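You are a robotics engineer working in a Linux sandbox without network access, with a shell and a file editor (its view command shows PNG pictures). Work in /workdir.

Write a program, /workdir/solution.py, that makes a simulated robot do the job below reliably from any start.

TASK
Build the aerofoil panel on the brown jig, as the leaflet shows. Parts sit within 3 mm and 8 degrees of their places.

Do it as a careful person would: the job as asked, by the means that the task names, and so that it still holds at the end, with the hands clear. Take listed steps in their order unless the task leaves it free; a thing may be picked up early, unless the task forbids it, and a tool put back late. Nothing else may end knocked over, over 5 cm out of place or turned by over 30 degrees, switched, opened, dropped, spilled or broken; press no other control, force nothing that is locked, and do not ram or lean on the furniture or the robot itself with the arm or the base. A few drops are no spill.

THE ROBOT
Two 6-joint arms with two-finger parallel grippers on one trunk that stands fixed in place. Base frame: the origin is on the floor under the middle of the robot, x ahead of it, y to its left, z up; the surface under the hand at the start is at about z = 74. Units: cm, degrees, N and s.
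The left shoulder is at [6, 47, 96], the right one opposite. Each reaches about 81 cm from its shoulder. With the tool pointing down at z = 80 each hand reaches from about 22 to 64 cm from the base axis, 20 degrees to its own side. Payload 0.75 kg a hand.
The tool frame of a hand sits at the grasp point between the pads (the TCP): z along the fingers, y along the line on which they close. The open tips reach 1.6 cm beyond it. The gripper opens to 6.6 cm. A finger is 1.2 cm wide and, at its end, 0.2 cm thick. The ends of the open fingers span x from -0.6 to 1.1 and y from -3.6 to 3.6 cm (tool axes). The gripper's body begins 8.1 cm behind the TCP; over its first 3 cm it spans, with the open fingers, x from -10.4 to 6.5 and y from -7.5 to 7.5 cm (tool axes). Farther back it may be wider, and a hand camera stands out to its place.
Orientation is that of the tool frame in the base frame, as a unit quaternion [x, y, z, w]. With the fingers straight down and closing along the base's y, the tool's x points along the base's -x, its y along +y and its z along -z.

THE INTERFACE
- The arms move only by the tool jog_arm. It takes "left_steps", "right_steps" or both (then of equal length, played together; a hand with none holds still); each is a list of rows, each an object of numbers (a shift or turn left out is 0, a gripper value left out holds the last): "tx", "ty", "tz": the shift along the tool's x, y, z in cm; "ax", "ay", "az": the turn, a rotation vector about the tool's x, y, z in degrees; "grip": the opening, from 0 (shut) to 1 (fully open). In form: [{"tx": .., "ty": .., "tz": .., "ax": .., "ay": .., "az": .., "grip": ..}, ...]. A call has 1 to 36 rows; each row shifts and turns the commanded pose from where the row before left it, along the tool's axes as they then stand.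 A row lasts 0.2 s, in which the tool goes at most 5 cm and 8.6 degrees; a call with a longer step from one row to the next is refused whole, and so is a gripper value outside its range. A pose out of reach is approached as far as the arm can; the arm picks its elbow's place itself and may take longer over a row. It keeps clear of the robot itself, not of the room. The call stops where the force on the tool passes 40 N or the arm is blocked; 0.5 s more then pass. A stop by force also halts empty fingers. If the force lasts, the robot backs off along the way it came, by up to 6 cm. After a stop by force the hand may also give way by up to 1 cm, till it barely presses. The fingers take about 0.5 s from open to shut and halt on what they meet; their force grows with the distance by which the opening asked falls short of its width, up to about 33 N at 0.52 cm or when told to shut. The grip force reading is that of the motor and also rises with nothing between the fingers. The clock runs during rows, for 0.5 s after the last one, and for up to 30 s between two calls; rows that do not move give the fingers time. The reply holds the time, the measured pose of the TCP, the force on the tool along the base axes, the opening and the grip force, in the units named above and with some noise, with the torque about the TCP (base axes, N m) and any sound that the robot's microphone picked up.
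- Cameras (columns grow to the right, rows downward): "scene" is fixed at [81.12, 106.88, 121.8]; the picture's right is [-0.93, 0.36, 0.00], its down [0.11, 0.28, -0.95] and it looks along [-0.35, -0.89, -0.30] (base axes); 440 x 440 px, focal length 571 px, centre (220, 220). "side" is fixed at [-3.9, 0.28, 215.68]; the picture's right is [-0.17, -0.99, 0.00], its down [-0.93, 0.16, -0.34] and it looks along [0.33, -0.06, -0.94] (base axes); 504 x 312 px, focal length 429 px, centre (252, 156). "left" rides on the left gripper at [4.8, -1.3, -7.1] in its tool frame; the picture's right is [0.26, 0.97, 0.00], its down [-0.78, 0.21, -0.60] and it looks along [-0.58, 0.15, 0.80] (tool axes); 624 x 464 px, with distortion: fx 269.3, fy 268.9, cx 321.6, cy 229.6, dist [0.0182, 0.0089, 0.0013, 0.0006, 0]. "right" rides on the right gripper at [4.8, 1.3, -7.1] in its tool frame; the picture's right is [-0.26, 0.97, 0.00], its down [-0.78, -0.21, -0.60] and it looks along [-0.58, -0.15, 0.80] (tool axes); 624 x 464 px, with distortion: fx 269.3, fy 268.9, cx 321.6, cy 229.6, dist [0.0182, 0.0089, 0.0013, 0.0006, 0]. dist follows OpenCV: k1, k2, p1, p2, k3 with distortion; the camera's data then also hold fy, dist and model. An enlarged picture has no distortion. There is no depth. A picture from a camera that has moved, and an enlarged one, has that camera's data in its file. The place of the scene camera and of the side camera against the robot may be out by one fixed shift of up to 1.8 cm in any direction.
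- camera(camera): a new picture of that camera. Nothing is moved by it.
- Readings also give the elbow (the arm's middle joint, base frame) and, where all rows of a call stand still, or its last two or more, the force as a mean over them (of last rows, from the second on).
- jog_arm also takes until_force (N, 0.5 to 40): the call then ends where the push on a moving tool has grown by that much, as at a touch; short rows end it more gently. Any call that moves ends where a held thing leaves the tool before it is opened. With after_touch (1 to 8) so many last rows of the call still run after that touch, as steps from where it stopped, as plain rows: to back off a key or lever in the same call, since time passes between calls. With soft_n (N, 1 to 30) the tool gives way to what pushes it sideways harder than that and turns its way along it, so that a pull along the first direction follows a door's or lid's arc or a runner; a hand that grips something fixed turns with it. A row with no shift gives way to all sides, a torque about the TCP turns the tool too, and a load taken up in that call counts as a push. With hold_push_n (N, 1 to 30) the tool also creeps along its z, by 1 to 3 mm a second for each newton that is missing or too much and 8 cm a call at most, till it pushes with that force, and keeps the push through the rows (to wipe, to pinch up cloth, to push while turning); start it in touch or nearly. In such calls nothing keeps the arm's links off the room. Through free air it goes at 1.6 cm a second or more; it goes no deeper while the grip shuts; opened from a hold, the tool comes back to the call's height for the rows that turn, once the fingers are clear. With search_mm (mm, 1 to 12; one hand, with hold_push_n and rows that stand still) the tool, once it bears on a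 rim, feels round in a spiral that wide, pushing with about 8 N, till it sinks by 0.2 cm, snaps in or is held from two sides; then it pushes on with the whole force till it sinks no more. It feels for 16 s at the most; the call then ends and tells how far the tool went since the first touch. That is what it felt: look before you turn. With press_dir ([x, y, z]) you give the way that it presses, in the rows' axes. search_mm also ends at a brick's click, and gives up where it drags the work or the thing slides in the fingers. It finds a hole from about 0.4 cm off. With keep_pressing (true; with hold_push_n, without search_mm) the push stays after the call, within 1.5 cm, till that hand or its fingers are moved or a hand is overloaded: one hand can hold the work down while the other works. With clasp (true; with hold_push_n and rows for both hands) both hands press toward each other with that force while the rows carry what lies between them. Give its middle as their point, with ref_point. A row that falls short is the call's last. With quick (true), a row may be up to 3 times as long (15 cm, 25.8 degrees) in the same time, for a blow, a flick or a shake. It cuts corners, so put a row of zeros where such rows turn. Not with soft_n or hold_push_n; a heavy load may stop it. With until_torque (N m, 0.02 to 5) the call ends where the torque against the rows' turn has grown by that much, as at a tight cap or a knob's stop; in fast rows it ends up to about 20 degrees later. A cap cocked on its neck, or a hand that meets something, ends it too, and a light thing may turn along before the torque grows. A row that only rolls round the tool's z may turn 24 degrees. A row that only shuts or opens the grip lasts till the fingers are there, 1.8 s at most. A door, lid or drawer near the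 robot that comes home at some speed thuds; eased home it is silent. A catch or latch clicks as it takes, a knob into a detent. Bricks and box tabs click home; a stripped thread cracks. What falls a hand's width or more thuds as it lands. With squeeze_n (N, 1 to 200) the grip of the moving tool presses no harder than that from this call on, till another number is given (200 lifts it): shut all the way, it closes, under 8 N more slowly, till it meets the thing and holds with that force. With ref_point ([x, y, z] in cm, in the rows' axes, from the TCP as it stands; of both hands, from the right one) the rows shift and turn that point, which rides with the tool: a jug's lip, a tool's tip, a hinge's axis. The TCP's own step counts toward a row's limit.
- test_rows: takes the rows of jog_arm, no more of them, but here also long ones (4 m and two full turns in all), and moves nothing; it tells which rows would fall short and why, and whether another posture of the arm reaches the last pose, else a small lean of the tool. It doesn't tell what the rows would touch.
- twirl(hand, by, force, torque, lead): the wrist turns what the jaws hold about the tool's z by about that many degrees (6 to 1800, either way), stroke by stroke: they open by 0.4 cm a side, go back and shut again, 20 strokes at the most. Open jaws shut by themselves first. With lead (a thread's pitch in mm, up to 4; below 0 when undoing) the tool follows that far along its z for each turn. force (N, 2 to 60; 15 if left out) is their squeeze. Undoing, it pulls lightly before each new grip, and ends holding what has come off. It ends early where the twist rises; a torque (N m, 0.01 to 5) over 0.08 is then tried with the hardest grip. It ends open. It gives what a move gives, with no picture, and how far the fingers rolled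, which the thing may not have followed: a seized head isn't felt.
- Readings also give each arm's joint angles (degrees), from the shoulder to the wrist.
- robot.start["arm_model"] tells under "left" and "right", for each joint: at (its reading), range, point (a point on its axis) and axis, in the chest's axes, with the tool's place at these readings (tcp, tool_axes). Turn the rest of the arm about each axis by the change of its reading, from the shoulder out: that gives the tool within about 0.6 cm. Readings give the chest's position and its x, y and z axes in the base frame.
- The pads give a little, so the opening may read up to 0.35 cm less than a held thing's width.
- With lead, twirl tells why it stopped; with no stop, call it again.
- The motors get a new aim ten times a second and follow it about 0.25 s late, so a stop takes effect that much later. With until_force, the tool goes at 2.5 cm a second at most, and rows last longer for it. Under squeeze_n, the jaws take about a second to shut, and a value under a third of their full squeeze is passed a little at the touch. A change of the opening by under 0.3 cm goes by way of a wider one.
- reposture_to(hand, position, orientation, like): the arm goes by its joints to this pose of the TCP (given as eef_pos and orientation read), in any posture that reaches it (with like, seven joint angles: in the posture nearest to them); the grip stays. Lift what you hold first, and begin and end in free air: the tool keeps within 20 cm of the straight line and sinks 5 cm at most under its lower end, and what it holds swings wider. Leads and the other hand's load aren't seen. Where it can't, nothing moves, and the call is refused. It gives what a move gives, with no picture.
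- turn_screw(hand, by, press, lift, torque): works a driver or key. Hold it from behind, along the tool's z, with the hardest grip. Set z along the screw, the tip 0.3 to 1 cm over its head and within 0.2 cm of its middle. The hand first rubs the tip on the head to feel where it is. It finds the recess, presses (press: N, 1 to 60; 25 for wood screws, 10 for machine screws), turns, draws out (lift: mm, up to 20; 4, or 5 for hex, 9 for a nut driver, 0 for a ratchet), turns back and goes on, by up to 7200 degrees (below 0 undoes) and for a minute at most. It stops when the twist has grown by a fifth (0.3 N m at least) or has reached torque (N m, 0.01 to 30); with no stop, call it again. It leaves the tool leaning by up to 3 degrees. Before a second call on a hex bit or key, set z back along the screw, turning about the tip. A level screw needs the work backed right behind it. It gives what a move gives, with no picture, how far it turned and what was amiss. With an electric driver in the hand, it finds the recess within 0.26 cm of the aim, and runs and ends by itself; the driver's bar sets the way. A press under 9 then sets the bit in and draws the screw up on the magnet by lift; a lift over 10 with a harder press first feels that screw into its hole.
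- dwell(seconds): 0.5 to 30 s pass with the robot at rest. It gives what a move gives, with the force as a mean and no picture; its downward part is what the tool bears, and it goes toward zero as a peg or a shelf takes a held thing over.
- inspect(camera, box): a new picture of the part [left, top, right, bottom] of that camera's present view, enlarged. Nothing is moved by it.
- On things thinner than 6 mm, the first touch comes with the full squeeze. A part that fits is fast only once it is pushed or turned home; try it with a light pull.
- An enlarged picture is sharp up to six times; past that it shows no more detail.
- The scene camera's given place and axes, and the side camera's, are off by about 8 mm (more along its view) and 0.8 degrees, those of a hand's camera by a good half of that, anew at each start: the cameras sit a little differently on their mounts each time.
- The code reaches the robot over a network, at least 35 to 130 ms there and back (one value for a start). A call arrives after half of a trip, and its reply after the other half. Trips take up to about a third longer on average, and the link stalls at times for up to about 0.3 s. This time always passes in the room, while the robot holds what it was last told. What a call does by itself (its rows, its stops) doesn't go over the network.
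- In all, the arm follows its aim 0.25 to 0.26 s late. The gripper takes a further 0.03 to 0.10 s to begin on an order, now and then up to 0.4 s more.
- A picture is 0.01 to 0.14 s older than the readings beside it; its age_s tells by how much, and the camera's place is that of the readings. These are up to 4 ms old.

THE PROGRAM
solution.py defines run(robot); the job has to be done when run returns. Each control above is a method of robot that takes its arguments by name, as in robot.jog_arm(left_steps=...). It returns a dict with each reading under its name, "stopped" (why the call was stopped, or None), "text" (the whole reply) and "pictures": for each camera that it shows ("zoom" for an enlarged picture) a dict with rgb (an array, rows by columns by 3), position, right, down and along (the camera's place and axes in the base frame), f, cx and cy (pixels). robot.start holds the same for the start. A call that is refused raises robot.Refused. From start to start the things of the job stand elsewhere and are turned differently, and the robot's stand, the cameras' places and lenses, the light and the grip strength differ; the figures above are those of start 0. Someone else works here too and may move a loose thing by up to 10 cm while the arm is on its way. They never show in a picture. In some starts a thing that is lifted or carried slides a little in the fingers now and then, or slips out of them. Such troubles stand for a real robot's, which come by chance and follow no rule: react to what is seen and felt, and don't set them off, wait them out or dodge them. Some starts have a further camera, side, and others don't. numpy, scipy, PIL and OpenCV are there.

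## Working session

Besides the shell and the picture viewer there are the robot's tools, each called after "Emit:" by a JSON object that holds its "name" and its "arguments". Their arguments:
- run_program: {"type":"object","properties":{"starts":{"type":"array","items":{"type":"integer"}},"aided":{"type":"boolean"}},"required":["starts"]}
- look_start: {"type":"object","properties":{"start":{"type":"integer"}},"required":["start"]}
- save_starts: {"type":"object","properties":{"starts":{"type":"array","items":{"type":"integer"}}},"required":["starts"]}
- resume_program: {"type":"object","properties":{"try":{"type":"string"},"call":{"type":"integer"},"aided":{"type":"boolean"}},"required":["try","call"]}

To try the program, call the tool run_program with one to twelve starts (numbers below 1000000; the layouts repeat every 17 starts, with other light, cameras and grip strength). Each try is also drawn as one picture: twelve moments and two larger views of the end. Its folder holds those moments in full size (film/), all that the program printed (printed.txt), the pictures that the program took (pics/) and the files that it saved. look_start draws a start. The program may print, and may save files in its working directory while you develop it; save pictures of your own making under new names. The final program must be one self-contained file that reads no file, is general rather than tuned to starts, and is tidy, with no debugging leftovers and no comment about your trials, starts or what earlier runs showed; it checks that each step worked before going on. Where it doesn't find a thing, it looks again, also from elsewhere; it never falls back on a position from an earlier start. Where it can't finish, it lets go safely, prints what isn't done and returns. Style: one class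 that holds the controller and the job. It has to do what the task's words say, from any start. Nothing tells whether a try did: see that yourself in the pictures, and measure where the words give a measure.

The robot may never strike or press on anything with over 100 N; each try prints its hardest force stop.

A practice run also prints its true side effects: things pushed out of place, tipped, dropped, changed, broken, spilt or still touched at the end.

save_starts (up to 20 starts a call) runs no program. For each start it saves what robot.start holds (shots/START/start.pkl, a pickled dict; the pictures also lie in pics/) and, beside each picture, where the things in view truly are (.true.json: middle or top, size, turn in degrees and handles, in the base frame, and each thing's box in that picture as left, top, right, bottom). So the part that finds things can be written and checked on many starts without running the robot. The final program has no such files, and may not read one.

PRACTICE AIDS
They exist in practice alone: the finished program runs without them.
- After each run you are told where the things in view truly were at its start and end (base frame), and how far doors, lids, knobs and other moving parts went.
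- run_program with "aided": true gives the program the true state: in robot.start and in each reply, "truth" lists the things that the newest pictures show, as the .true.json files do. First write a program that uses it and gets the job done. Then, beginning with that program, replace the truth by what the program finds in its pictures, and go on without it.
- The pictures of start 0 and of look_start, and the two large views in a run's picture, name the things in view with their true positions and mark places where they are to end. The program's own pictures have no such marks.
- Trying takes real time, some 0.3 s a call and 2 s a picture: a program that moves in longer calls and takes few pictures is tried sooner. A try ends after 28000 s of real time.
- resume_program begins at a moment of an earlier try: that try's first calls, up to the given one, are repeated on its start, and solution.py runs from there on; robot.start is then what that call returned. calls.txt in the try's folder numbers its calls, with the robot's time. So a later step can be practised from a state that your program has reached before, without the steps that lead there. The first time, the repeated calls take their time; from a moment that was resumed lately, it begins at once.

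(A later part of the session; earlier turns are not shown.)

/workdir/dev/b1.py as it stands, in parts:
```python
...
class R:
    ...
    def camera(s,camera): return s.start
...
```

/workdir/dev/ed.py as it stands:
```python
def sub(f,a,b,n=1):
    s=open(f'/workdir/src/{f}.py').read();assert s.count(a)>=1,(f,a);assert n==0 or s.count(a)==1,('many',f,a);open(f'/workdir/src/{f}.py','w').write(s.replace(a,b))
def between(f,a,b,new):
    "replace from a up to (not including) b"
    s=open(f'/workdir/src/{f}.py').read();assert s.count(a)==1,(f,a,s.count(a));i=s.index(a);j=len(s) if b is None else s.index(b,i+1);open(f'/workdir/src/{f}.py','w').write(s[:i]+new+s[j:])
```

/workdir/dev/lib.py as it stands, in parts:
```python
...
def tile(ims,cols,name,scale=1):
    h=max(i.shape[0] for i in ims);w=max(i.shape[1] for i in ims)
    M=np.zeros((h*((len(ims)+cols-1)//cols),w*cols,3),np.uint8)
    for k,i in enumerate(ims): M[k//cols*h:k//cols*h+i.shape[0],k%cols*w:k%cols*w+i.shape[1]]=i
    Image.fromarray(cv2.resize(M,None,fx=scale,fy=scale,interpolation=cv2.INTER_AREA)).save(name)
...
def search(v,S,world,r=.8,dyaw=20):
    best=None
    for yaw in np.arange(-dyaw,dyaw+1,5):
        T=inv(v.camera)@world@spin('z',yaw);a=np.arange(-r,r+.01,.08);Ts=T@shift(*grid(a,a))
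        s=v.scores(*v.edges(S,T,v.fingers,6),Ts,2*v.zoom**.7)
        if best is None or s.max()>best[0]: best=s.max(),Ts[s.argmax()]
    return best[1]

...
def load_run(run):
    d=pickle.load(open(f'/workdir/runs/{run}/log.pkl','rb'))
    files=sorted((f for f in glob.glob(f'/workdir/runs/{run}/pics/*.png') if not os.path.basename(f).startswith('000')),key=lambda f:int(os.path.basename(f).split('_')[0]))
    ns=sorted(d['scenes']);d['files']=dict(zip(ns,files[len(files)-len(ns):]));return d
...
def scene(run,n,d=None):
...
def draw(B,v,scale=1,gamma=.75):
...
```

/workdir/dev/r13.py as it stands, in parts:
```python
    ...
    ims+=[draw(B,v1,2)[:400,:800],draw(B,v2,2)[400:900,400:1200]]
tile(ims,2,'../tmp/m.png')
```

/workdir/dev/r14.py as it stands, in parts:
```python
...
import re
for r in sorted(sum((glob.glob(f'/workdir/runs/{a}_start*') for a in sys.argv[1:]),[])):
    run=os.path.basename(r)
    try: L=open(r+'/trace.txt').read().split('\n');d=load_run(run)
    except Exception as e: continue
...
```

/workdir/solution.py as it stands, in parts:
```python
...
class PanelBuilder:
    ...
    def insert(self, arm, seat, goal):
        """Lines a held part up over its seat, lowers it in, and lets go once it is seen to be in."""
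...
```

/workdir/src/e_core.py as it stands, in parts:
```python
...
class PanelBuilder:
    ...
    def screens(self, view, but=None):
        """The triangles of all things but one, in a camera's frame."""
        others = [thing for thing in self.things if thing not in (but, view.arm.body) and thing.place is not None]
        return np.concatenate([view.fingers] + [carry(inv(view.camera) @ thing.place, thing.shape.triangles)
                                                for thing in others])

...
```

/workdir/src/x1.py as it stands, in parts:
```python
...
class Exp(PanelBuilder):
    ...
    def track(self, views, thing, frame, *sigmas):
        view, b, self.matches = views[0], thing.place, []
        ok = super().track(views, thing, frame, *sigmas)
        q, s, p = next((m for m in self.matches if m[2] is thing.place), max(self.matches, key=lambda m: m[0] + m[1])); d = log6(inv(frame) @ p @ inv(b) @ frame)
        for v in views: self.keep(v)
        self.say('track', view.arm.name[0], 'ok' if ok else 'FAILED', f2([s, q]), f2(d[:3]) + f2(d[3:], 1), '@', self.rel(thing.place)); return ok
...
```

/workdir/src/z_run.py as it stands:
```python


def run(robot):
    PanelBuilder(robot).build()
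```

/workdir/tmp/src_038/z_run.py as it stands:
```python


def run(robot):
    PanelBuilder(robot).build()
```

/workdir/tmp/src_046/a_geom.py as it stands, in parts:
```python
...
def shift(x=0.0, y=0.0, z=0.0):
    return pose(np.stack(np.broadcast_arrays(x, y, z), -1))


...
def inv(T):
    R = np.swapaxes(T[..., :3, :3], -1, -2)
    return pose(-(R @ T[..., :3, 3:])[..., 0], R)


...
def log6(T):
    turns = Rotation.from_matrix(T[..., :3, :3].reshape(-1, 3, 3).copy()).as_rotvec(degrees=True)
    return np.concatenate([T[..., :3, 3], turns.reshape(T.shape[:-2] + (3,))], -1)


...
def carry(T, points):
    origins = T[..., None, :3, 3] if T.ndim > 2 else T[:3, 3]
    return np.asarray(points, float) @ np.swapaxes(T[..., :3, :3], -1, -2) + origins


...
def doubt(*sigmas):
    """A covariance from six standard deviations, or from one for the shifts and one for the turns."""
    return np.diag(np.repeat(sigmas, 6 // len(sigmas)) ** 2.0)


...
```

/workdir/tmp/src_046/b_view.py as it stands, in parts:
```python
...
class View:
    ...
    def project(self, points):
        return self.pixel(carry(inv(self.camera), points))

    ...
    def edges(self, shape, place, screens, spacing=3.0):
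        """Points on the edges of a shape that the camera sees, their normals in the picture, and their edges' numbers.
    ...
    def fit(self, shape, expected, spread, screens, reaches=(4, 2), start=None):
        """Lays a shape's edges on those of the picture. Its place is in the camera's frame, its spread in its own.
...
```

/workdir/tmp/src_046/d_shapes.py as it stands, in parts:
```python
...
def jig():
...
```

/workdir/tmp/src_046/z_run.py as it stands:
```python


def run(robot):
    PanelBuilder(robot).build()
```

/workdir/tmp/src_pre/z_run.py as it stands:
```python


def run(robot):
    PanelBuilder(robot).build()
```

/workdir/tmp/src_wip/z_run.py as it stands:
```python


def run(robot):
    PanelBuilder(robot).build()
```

```bash
cd /workdir/dev; cat > r15.py <<'E'
from lib import *
run='058_start562';d=load_run(run);ns=sorted(d['scenes'])[-4:];print(ns)
views=[scene(run,n,d)[1] for n in ns];B,_=scene(run,ns[-1],d)
t=[t for t in B.things if t.kind and 'foam' in t.kind.name and abs((inv(B.jig.place)@t.place)[1,3]-4.6)<1][0]
place=t.place;ims=[]
shown=[len(v.edges(t.shape,inv(v.camera)@place,B.screens(v,t))[0]) for v in views];print(shown)
for v in views:
    im=draw(B,v,3);u=(v.project(carry(place,np.array([[0,0,1.5]])))[0]*3).astype(int);u=np.clip(u,300,[624*3-300,464*3-300]);ims.append(im[u[1]-300:u[1]+300,u[0]-300:u[0]+300])
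    o=[]
    for dx in (0,-.12,-.25,-.4):
        f=v.fit(t.shape,inv(v.camera)@place@shift(dx),doubt(.15,1),B.screens(v,t),(3,2,2));o.append(f'{f.share:.2f} {f.quality:.2f} {log6(inv(place)@v.camera@f.place)[:3]}')
    print(*o,sep=' | ')
tile(ims,2,'../tmp/m.png')
E
python r15.py
```

```text
[923, 925, 928, 930]
[0, 46, 41, 69]
0.00 0.00 [ 0. -0.  0.] | 0.00 0.00 [-0.12 -0.    0.  ] | 0.00 0.00 [-0.25 -0.    0.  ] | 0.00 0.00 [-0.4 -0.   0. ]
0.96 0.93 [0.03 0.08 0.09] | 0.96 0.91 [-0.22  0.09  0.04] | 0.94 0.91 [-0.24  0.08  0.07] | 0.94 0.91 [-0.26  0.07  0.1 ]
0.98 0.95 [0.03 0.11 0.05] | 1.00 0.97 [-0.25  0.12  0.01] | 1.00 0.97 [-0.26  0.12  0.03] | 1.00 0.98 [-0.28  0.13  0.05]
0.82 0.78 [0.01 0.11 0.1 ] | 0.97 0.88 [-0.29  0.12  0.05] | 0.98 0.89 [-0.3   0.13  0.07] | 1.00 0.89 [-0.31  0.12  0.09]
```

View /workdir/tmp/m.png

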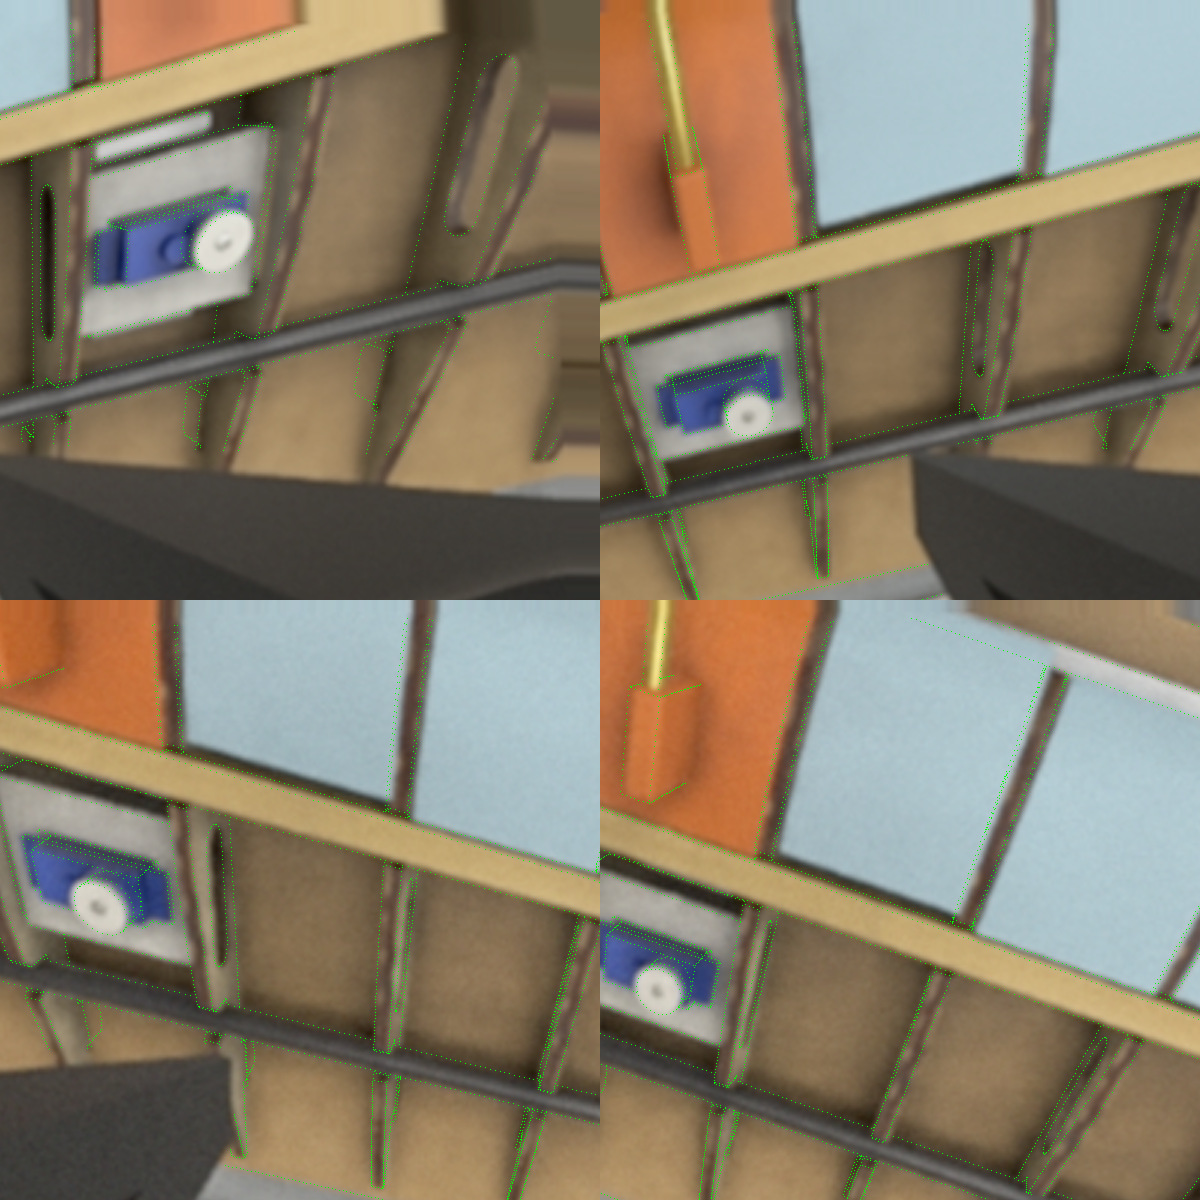

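```bash
cd /workdir/dev; sed -n 22,46p ../src/d_kinds.py; cat > r16.py <<'E'
from lib import *
import re
def ms(self,views,thing,place,dx):
    thing.place = place@shift(dx)
    leeways = [0.15, 0.15, 0.2, 1, 1.5, 0.7], thing.kind.play
    q=self.track(views, thing, place, leeways, list(place @ thing.kind.twins));r=log6(inv(place)@thing.place);thing.place=place
    return q,r
for r in sorted(sum((glob.glob(f'/workdir/runs/{a}_start*') for a in sys.argv[1:]),[])):
    run=os.path.basename(r)
    try: L=open(r+'/trace.txt').read();d=load_run(run);n0=int(re.search(r'(\d+)\s+=== 20',L).group(1))
    except Exception as e: continue
    ns=[n for n in sorted(d['scenes']) if n>n0][:4]
    views=[scene(run,n,d)[1] for n in ns];B,_=scene(run,ns[-1],d);o=[]
    for t in sorted((t for t in B.things if t.kind and 'foam' in t.kind.name and t.seat),key=lambda t:t.place[1,3]):
        place=t.place
        shown=[len(v.edges(t.shape,inv(v.camera)@place,B.screens(v,t))[0]) for v in views];best=[views[k] for k in np.argsort(shown)[::-1]][:2]
        a,b=ms(B,best,t,place,0),ms(B,best,t,place,-.12)
        o.append(f'{a[1][0]:+.2f}{b[1][0]:+.2f}'+(f'*({a[0]:.2f} {b[0]:.2f})' if abs(a[1][0]-b[1][0])>.06 else ' '))
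    print(run,*o,flush=True)
E
(python r16.py 058 047 > ../tmp/a.txt &  python r16.py 057 056 > ../tmp/b.txt; wait); cat ../tmp/a.txt ../tmp/b.txt
```

```text
                 shoves=(), play=(0.3, 0.3, 0.6, 3, 6, 2), clarity=0.1):
        self.name, self.shape, self.colour, self.squeeze = name, shape, colour, squeeze
        self.turns = np.array([np.eye(4), *turns])       # those that leave it looking the same
        self.twins = np.reshape(twins, (-1, 4, 4))       # those that could be mistaken for it
        self.drops = np.array(drops)                     # the heights from which it slides home by itself
        self.spots = np.array(spots)                     # where it may be pressed on
        self.shoves = shoves                             # where, and which way, it may be pushed from the side
        self.white = white                               # points on a white piece of it
        self.play = play                                 # how far it may lie off its seat
        self.clarity = clarity                           # how well it has to show there
        self.sizes = np.sort(np.ptp(shape.cloud, axis=0))
        self.long, self.slender = bool(self.sizes[2] > 30), bool(self.sizes[2] > 10)
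        self.rests = shape.rests()
        self.grasps = [grasp for grasp in grasps
                       if shape.clearance(gripper(round(grasp[1] + 0.2, 1)), grasp[0][None], 0.1)[0] > 0]


def kinds():
    ends, across, leans = (np.eye(4), spin("z", 180)), spin("z", 90), np.arange(-45, 46, 15)
    bar_spots, rib_spots = [(0, y, 0.4) for y in (-13.8, 0, 13.8)], [(-4.6, 0, 2.55), (0, 0, 2.33), (4.2, 0, 1.52)]

    def upset(axis, height):
        return shift(z=height) @ spin(axis, 180)

    def bar_grasps(floor):
047_start330 +0.03+0.02  -0.06-0.06  +0.04+0.03  +0.03+0.00  -0.02-0.03 
047_start331 +0.06+0.05  +0.05+0.05  +0.02+0.01  +0.05+0.04  +0.10+0.09  +0.14+0.13 
047_start332 -0.10-0.10  -0.07-0.08  -0.10-0.10  -0.18-0.18  -0.00-0.01  -0.00-0.00 
047_start333 +0.02+0.01  +0.02+0.02  -0.07-0.08  +0.07+0.07  +0.00-0.00 
047_start334 +0.02+0.02  +0.02+0.01  +0.00-0.01  +0.04+0.03  +0.03+0.03  +0.03+0.03 
047_start335 -0.22-0.22  +0.01-0.00  +0.03+0.05  -0.00-0.01  +0.00+0.00  -0.01-0.01 
047_start336 -0.04-0.04  -0.01-0.02  -0.03-0.03  -0.03-0.04  -0.04-0.04 
047_start337 -0.02-0.03  +0.05+0.04  +0.03+0.03  -0.06-0.07  -0.04-0.05 
047_start338 +0.02+0.02  +0.00-0.00  -0.00-0.00  +0.02+0.02  +0.03+0.03  -0.04-0.04 
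047_start340 +0.02+0.02  -0.01-0.01  -0.03-0.04  +0.01+0.00  +0.03+0.02  -0.01-0.01 
047_start341 +0.00-0.01  +0.06+0.05  +0.03+0.02  +0.03+0.03  +0.12+0.11  -0.12-0.12 
058_start423 +0.05+0.05  -0.00-0.00  +0.01+0.01  -0.01-0.02  +0.02+0.01 
058_start468 +0.02+0.02  +0.04+0.04  -0.03-0.03  +0.04+0.03  +0.00-0.00  +0.04+0.03 
058_start521 +0.01+0.01  +0.03+0.02  +0.01+0.01  +0.02+0.03  -0.04-0.04 
058_start560 -0.04-0.03  -0.01-0.01  +0.01+0.00  +0.04+0.00  -0.00-0.01  -0.08-0.08 
058_start561 +0.04+0.03  -0.01-0.02  -0.06-0.07  +0.02+0.02  +0.04+0.04 
058_start562 +0.01+0.01  +0.02+0.01  +0.05+0.04  +0.04-0.27*(1.69 1.73) +0.01+0.00  -0.10-0.10 
058_start563 +0.07+0.07  -0.00-0.01  +0.03+0.03  +0.06+0.04  +0.06+0.05  +0.03+0.02 
058_start564 -0.01-0.01  +0.04+0.04  +0.03+0.02  +0.09+0.08  +0.09+0.09  -0.04-0.05 
058_start565 +0.03+0.02  +0.03+0.03  -0.11-0.12  +0.04+0.03  -0.03-0.04  +0.00-0.01 
058_start566 -0.00-0.02  +0.03+0.03  +0.02+0.01  +0.04+0.03  +0.08+0.08  -0.02-0.02 
058_start567 +0.04+0.03  +0.02+0.01  -0.09-0.10  -0.01-0.02  -0.03-0.03  +0.09+0.09 
058_start568 +0.05+0.05  +0.04+0.04  +0.05+0.05  +0.01-0.00  +0.02+0.01 
056_start339 -0.08-0.09  +0.02+0.02  +0.02+0.01  +0.04+0.03  +0.01-0.01  +0.04+0.04 
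056_start417 -0.06-0.07  +0.09+0.08  +0.05+0.04  +0.02+0.01  +0.02+0.01  +0.03+0.05 
056_start429 +0.06+0.06  +0.06+0.05  +0.00-0.01  -0.07-0.08  +0.00-0.01  +0.05+0.04 
056_start430 +0.07-0.20*(1.91 1.95) -0.05-0.05  -0.01-0.02  +0.03+0.02  -0.10-0.10 
056_start450 +0.02+0.02  +0.02+0.02  +0.02+0.02  -0.00-0.01  -0.10-0.11  -0.02-0.03 
056_start480 +0.08+0.07  -0.07-0.07  -0.08-0.08  -0.03-0.04  +0.07+0.06  +0.04+0.03 
056_start486 -0.12-0.13  +0.04+0.03  +0.01+0.04  +0.02+0.01  +0.00-0.00  -0.09-0.09 
056_start519 -0.12-0.12  +0.02+0.01  -0.11-0.12  +0.03+0.02  +0.09+0.08  +0.04+0.04 
056_start521 -0.02-0.02  -0.07-0.08  -0.05-0.07  +0.01-0.00  +0.06+0.06  +0.01+0.01 
056_start523 -0.08-0.08  +0.04+0.03  -0.02-0.02  +0.00-0.00  +0.02+0.02 
056_start552 -0.04-0.04  +0.09+0.08  -0.07-0.07  +0.01-0.00  +0.09+0.08 
057_start209 -0.11-0.11  +0.00+0.00  -0.01-0.02  -0.00-0.01  +0.04+0.04  -0.02-0.02 
057_start332 -0.06-0.07  +0.06+0.06  +0.03+0.02  -0.01-0.01  +0.02+0.02  +0.05+0.04 
057_start409 +0.03+0.02  -0.01-0.02  +0.02+0.01  +0.04+0.03  +0.03+0.03  +0.04+0.04 
057_start423 -0.04-0.04  -0.10-0.10  -0.00-0.00  -0.01-0.01  -0.06-0.07  -0.06-0.07 
057_start428 +0.06+0.06  +0.07+0.06  +0.07+0.06  +0.01-0.00  +0.08+0.07  +0.07+0.06 
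057_start475 +0.05+0.05  +0.00-0.00  +0.02+0.02  +0.06+0.04  -0.01-0.02  +0.02+0.01 
057_start481 +0.01+0.02  +0.00-0.00  +0.00+0.06  -0.02-0.07  +0.01+0.00  +0.06+0.05 
057_start490 -0.09-0.09  +0.01+0.01  -0.01-0.02  -0.03-0.03  -0.01-0.01 
057_start496 -0.05-0.06  -0.05-0.06  +0.01+0.01  -0.06-0.07  +0.01+0.01 
057_start497 +0.02+0.02  +0.02+0.02  +0.02+0.01  +0.01+0.00  -0.08-0.09  +0.04+0.03 
057_start524 +0.04+0.04  -0.05-0.06  -0.00-0.01  +0.06+0.05  -0.02-0.03  +0.06+0.05 
057_start534 +0.07+0.06  +0.07+0.06  +0.02+0.01  +0.03+0.00  -0.06-0.06  +0.02+0.02 
```

```bash
cd /workdir/dev; sed -n 19,22p ../src/d_kinds.py; sed -n 72,92p ../src/d_kinds.py; sed -e "s/'foam' in t.kind.name/'pitot' in t.kind.name/" -e "s/a,b=ms(B,best,t,place,0),ms(B,best,t,place,-.12)/a,b,c=ms(B,best,t,place,0),ms(B,best,t,place,-.12),ms(B,best,t,place,-.25)/" -e "s/o.append(.*/o.append(' | '.join(f'{k[0]:.2f} {k[1][:3]}' for k in (a,b,c)))/" r16.py > r17.py; (python r17.py 058 047 > ../tmp/a.txt &  python r17.py 057 056 > ../tmp/b.txt; wait); cat ../tmp/a.txt ../tmp/b.txt
```

```text
    """A kind of part: its form, its grasps, and its colour by warmth (red over blue), redness and brightness."""

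    def __init__(self, name, shape, colour, grasps, spots, turns=(), twins=(), squeeze=200, drops=(0,), white=None,
                 shoves=(), play=(0.3, 0.3, 0.6, 3, 6, 2), clarity=0.1):
        Kind("foam block", nose_block(),
             lambda warm, red, bright: (warm < -0.12) & (warm > -0.45) & (red < 0.48 * warm),
             jaws(4.1, 1.65, xs=[1.1], leans=leans) + nose_grasps(), [(0.8, 0, 2.48)],
             twins=[ends[1], upset("x", 2.6), upset("y", 2.6)], squeeze=8, drops=(1.05,),
             play=(0.8, 0.1, 0.5, 1, 9, 1), clarity=1.55,
             shoves=[((-2.27, 0, 0.87), (1, 0, 0)), ((2.23, 0, 0.5), (-1, 0, 0))]),
        Kind("tray", tray(), lambda warm, red, bright: (bright > 0.11) & (abs(warm - 0.05) < 0.14),
             jaws(3.38, 0.72, across, (-0.8, 0, 0.8), np.arange(-30, 31, 10)) + jaws(4.08, 0.8, leans=leans, cost=1)
             + all_round("x", 3.38, (0, 0, 0.8)) + all_round("y", 4.08, (0, 0, 0.8))
             + all_round("z", 1.55, (1.15, 0, 0.78)) + all_round("z", 1.55, (-1.15, 0, 0.78)),
             [(-1.23, 0, 1.55), (1.23, 0, 1.55)], ends[1:], [upset("x", 1.55)], drops=(0, 1.75)),
        Kind("servo", servo(), lambda warm, red, bright: (warm < -0.42) & (bright > -1.05),
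             jaws(1.19, 1.65, across, leans=leans) + jaws(2.3, 1.85, leans=leans, cost=1.5)
             + all_round("x", 1.19, (0, 0, 1.1), 0.2) + all_round("y", 2.3, (0, 0, 0.8), 0.2), [(0, 0.4, 3.03)],
             twins=ends[1:], drops=(0, 0.4), white=level(circle(0, 0.56, 0.35, 8), 2.95)),
        Kind("pitot block", pitot(), lambda warm, red, bright: (warm > 0.8) & (red > 0.42),
             jaws(0.58, 3.0, xs=[0.4], leans=leans) + all_round("y", 0.58, (0.4, 0, 3.7), 0.2) + nose_grasps(),
             [(0.4, 0, 4.58)],
             twins=ends[1:]))}


047_start330 1.58 [-0.  0. -0.] | 1.57 [-0.01  0.    0.  ] | 1.56 [-0.01  0.    0.  ]
047_start331 1.59 [-0.  0.  0.] | 1.59 [-0.    0.01  0.01] | 1.59 [-0.01  0.01  0.01]
047_start332 1.34 [0.08 0.14 0.08] | 1.29 [-0.02  0.1   0.26] | 1.39 [-0.05  0.16  0.22]
047_start333 1.57 [-0.   -0.    0.01] | 1.55 [-0.01 -0.    0.02] | 1.56 [-0.01 -0.    0.02]
047_start334 1.73 [-0.03  0.09 -0.  ] | 1.74 [-0.04  0.09  0.01] | 1.72 [-0.05  0.09  0.02]
047_start335 1.62 [ 0.    0.11 -0.03] | 1.59 [-0.    0.11 -0.03] | 1.58 [0.09 0.12 0.08]
047_start336 1.42 [0.16 0.13 0.01] | 1.46 [ 0.22  0.12 -0.04] | 1.39 [0.16 0.13 0.01]
047_start337 1.41 [ 0.14  0.09 -0.01] | 1.39 [ 0.13  0.09 -0.  ] | 1.35 [ 0.16  0.09 -0.01]
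047_start338 1.61 [0.1  0.08 0.  ] | 1.63 [0.1  0.07 0.  ] | 1.56 [0.1  0.08 0.  ]
047_start340 1.67 [ 0.14  0.07 -0.04] | 1.62 [0.03 0.08 0.11] | 1.65 [ 0.02  0.06 -0.02]
047_start341 1.64 [ 0.01  0.   -0.01] | 1.62 [ 0.    0.   -0.01] | 1.60 [-0.  0. -0.]
058_start423 1.61 [0.14 0.1  0.  ] | 1.55 [0.06 0.09 0.04] | 1.52 [0.06 0.09 0.04]
058_start468 1.58 [ 0.02  0.01 -0.06] | 1.58 [ 0.02  0.02 -0.06] | 1.56 [ 0.02  0.02 -0.06]
058_start521 1.66 [-0. -0.  0.] | 1.64 [-0.01 -0.    0.01] | 1.62 [-0.02 -0.    0.01]
058_start560 1.39 [ 0.16  0.13 -0.07] | 1.40 [ 0.16  0.12 -0.06] | 1.41 [ 0.16  0.13 -0.06]
058_start561 1.48 [0.01 0.05 0.04] | 1.47 [0.03 0.05 0.15] | 1.46 [0.02 0.05 0.16]
058_start562 1.27 [0.02 0.   0.  ] | 1.29 [0.01 0.   0.  ] | 1.27 [-0.17  0.01  0.01]
058_start563 1.45 [ 0.    0.01 -0.  ] | 1.46 [ 0.    0.01 -0.  ] | 1.44 [-0.    0.01 -0.  ]
058_start564 1.43 [ 0.01  0.   -0.01] | 1.40 [ 0.    0.   -0.01] | 1.40 [-0.09 -0.   -0.  ]
058_start565 1.44 [ 0.17  0.13 -0.  ] | 1.43 [0.13 0.04 0.16] | 1.42 [ 0.18  0.14 -0.  ]
058_start566 1.75 [ 0.01  0.   -0.01] | 1.74 [ 0.01  0.   -0.  ] | 1.70 [ 0.01  0.   -0.01]
058_start567 1.66 [ 0.01  0.   -0.  ] | 1.62 [-0.02  0.01  0.02] | 1.61 [-0.06  0.01  0.1 ]
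058_start568 1.59 [ 0. -0. -0.] | 1.59 [-0.  0.  0.] | 1.58 [-0.  0.  0.]
056_start339 1.52 [ 0.15  0.14 -0.03] | 1.52 [ 0.14  0.14 -0.01] | 1.49 [ 0.14  0.15 -0.01]
056_start417 1.47 [0.01 0.   0.01] | 1.45 [0.   0.   0.01] | 1.47 [-0.1   0.01 -0.03]
056_start429 1.41 [0.04 0.11 0.04] | 1.39 [0.03 0.11 0.04] | 1.40 [0.01 0.11 0.05]
056_start430 1.76 [0. 0. 0.] | 1.76 [-0.  0.  0.] | 1.74 [-0.    0.    0.01]
056_start450 1.36 [ 0.08  0.1  -0.01] | 1.36 [0.17 0.03 0.06] | 1.36 [0.16 0.11 0.01]
056_start480 1.51 [-0.    0.    0.01] | 1.48 [-0.    0.02  0.01] | 1.49 [-0.01  0.02  0.01]
056_start486 1.69 [ 0.21  0.06 -0.04] | 1.63 [ 0.2   0.06 -0.03] | 1.64 [ 0.22  0.06 -0.04]
056_start519 1.46 [ 0.    0.01 -0.01] | 1.47 [-0.    0.01 -0.  ] | 1.47 [-0.    0.01 -0.01]
056_start521 1.64 [0.15 0.1  0.03] | 1.52 [-0.    0.05  0.23] | 1.63 [0.16 0.11 0.03]
056_start523 1.74 [0.16 0.12 0.05] | 1.72 [0.15 0.12 0.06] | 1.70 [0.14 0.12 0.06]
056_start552 1.40 [0.14 0.16 0.08] | 1.39 [0.13 0.16 0.08] | 1.37 [0.13 0.15 0.09]
057_start209 1.68 [-0.  0.  0.] | 1.66 [-0.01  0.    0.01] | 1.68 [-0.01  0.    0.01]
057_start332 1.61 [0.11 0.12 0.06] | 1.59 [0.11 0.12 0.06] | 1.57 [0.1  0.12 0.06]
057_start409 1.70 [ 0.01  0.   -0.  ] | 1.65 [-0.01 -0.   -0.15] | 1.67 [-0.  0.  0.]
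057_start423 1.48 [0.07 0.05 0.03] | 1.47 [0.07 0.05 0.03] | 1.44 [0.07 0.05 0.04]
057_start428 1.35 [-0.    0.01  0.01] | 1.36 [-0.    0.01  0.01] | 1.33 [-0.    0.01  0.01]
057_start475 1.45 [ 0.12  0.03 -0.08] | 1.51 [ 0.08  0.04 -0.04] | 1.46 [ 0.1   0.03 -0.07]
057_start481 1.61 [-0.03  0.09  0.01] | 1.61 [-0.04  0.09  0.02] | 1.59 [-0.05  0.09  0.03]
057_start490 1.49 [0.01 0.   0.  ] | 1.47 [ 0.01  0.   -0.  ] | 1.46 [0.   0.01 0.01]
057_start496 1.55 [ 0.02 -0.   -0.01] | 1.54 [ 0.01  0.   -0.01] | 1.51 [ 0. -0. -0.]
057_start497 1.42 [ 0.15  0.13 -0.01] | 1.41 [ 0.15  0.13 -0.01] | 1.40 [ 0.15  0.13 -0.01]
057_start524 1.58 [ 0.06 -0.05 -0.02] | 1.52 [ 0.02 -0.05 -0.01] | 1.52 [-0.01 -0.04  0.01]
057_start534
```

```bash
cd /workdir; python - <<'E'
import sys;sys.path.insert(0,'dev')
from ed import sub
sub('d_kinds','shoves=(), play=(0.3, 0.3, 0.6, 3, 6, 2), clarity=0.1):','shoves=(), play=(0.3, 0.3, 0.6, 3, 6, 2), midway=0.0, clarity=0.1):')
sub('d_kinds','''        self.clarity = clarity ''','''        self.midway = midway                             # the middle of that play along the chord
        self.clarity = clarity ''')
sub('d_kinds','play=(0.8, 0.1, 0.5, 1, 9, 1), clarity=1.55,','play=(0.8, 0.1, 0.5, 1, 9, 1), midway=-0.12, clarity=1.55,')
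sub('h_move','''        thing.place = place
        leeways = [0.15''','''        thing.place = place @ shift(thing.kind.midway)
        leeways = [0.15''')
E
./mk.sh z_run.py; awk 'length>120' solution.py | wc -l; wc -l solution.py; python -m pyflakes solution.py 2>&1 | head; grep -n "open(\|pickle\|import" solution.py; grep -n "#" solution.py | grep -iv "\-\-\-\-" | cut -c1-170
```

```text
0
2348 solution.py
python3.13: No module named pyflakes
2:from collections import namedtuple
3:from functools import lru_cache
5:import cv2
6:import numpy as np
7:from scipy.sparse.csgraph import dijkstra
8:from scipy.spatial import ConvexHull
9:from scipy.spatial.transform import Rotation
138:        self.edges = np.zeros((0, 4, 3))      # two ends and the normals of the two faces
139:        self.sharp = np.zeros(0, bool)        # the others show only as an outline
140:        self.solids = []                      # points along the edges, and face planes
141:        self.cloud = np.zeros((0, 3))         # all those points
470:    PLAY = np.array([0.33, 0.8, 0.35, 0.12, 0.12, 0.12])    # how far friction keeps a moving joint behind its aim
483:        self.errors = np.zeros(15)      # of the joints' zeros, the hand's seat and the shoulder's place
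484:        self.trim = np.eye(4)           # what the last picture added to these, valid near where it was taken
485:        self.slack = np.zeros(6)        # where in its play each joint's aim stands
486:        self.sag = np.zeros(6)          # the load as last seen in free air
489:        self.misses = 0                 # how often the held part did not go in by this grasp
578:BOARD = 1.85                                  # the jig's thickness; its origin is the middle of its top
765:        self.turns = np.array([np.eye(4), *turns])       # those that leave it looking the same
766:        self.twins = np.reshape(twins, (-1, 4, 4))       # those that could be mistaken for it
767:        self.drops = np.array(drops)                     # the heights from which it slides home by itself
768:        self.spots = np.array(spots)                     # where it may be pressed on
769:        self.shoves = shoves                             # where, and which way, it may be pushed from the side
770:        self.white = white                               # points on a white piece of it
771:        self.play = play                                 # how far it may lie off its seat
772:        self.midway = midway                             # the middle of that play along the chord
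773:        self.clarity = clarity                           # how well it has to show there
841:        self.felt_at = None     # where it was last known to be in the fingers
842:        self.askew = False      # it was found fallen, and need not lie on a level face
843:        self.stuck = False      # it lies near its seat and pressing did not bring it home
867:TROUBLE = Failed, ArithmeticError, IndexError, ValueError, cv2.error     # also those of pictures that make no sense
871:    RELAY = 12      # what a change of hands costs in a plan
886:        self.hints = []         # kinds of parts, each with a spot that is worth a closer look
887:        self.failures = 0       # in the present step
888:        self.tried = []         # the arms and grasps that it has reached with
929:                self.trunk.place = shift(0.5) @ self.trunk.place    # it needs more room than was thought
1112:        than_green, than_blue = np.moveaxis(redder - np.percentile(redder[seen], 20, axis=0), 2, 0)     # table: 0
1137:        if agree.sum() < 10 or rows.sum(1).min() < 3 or not rows.any(0)[[0, -1]].all():     # or it may be a slot off
1293:                say = np.minimum(np.linalg.norm(further - pixels, axis=1) / 3.2, 1) ** 3      # little if seen end ongrep: warning: stray \ before -
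grep: warning: stray \ before -
grep: warning: stray \ before -
```

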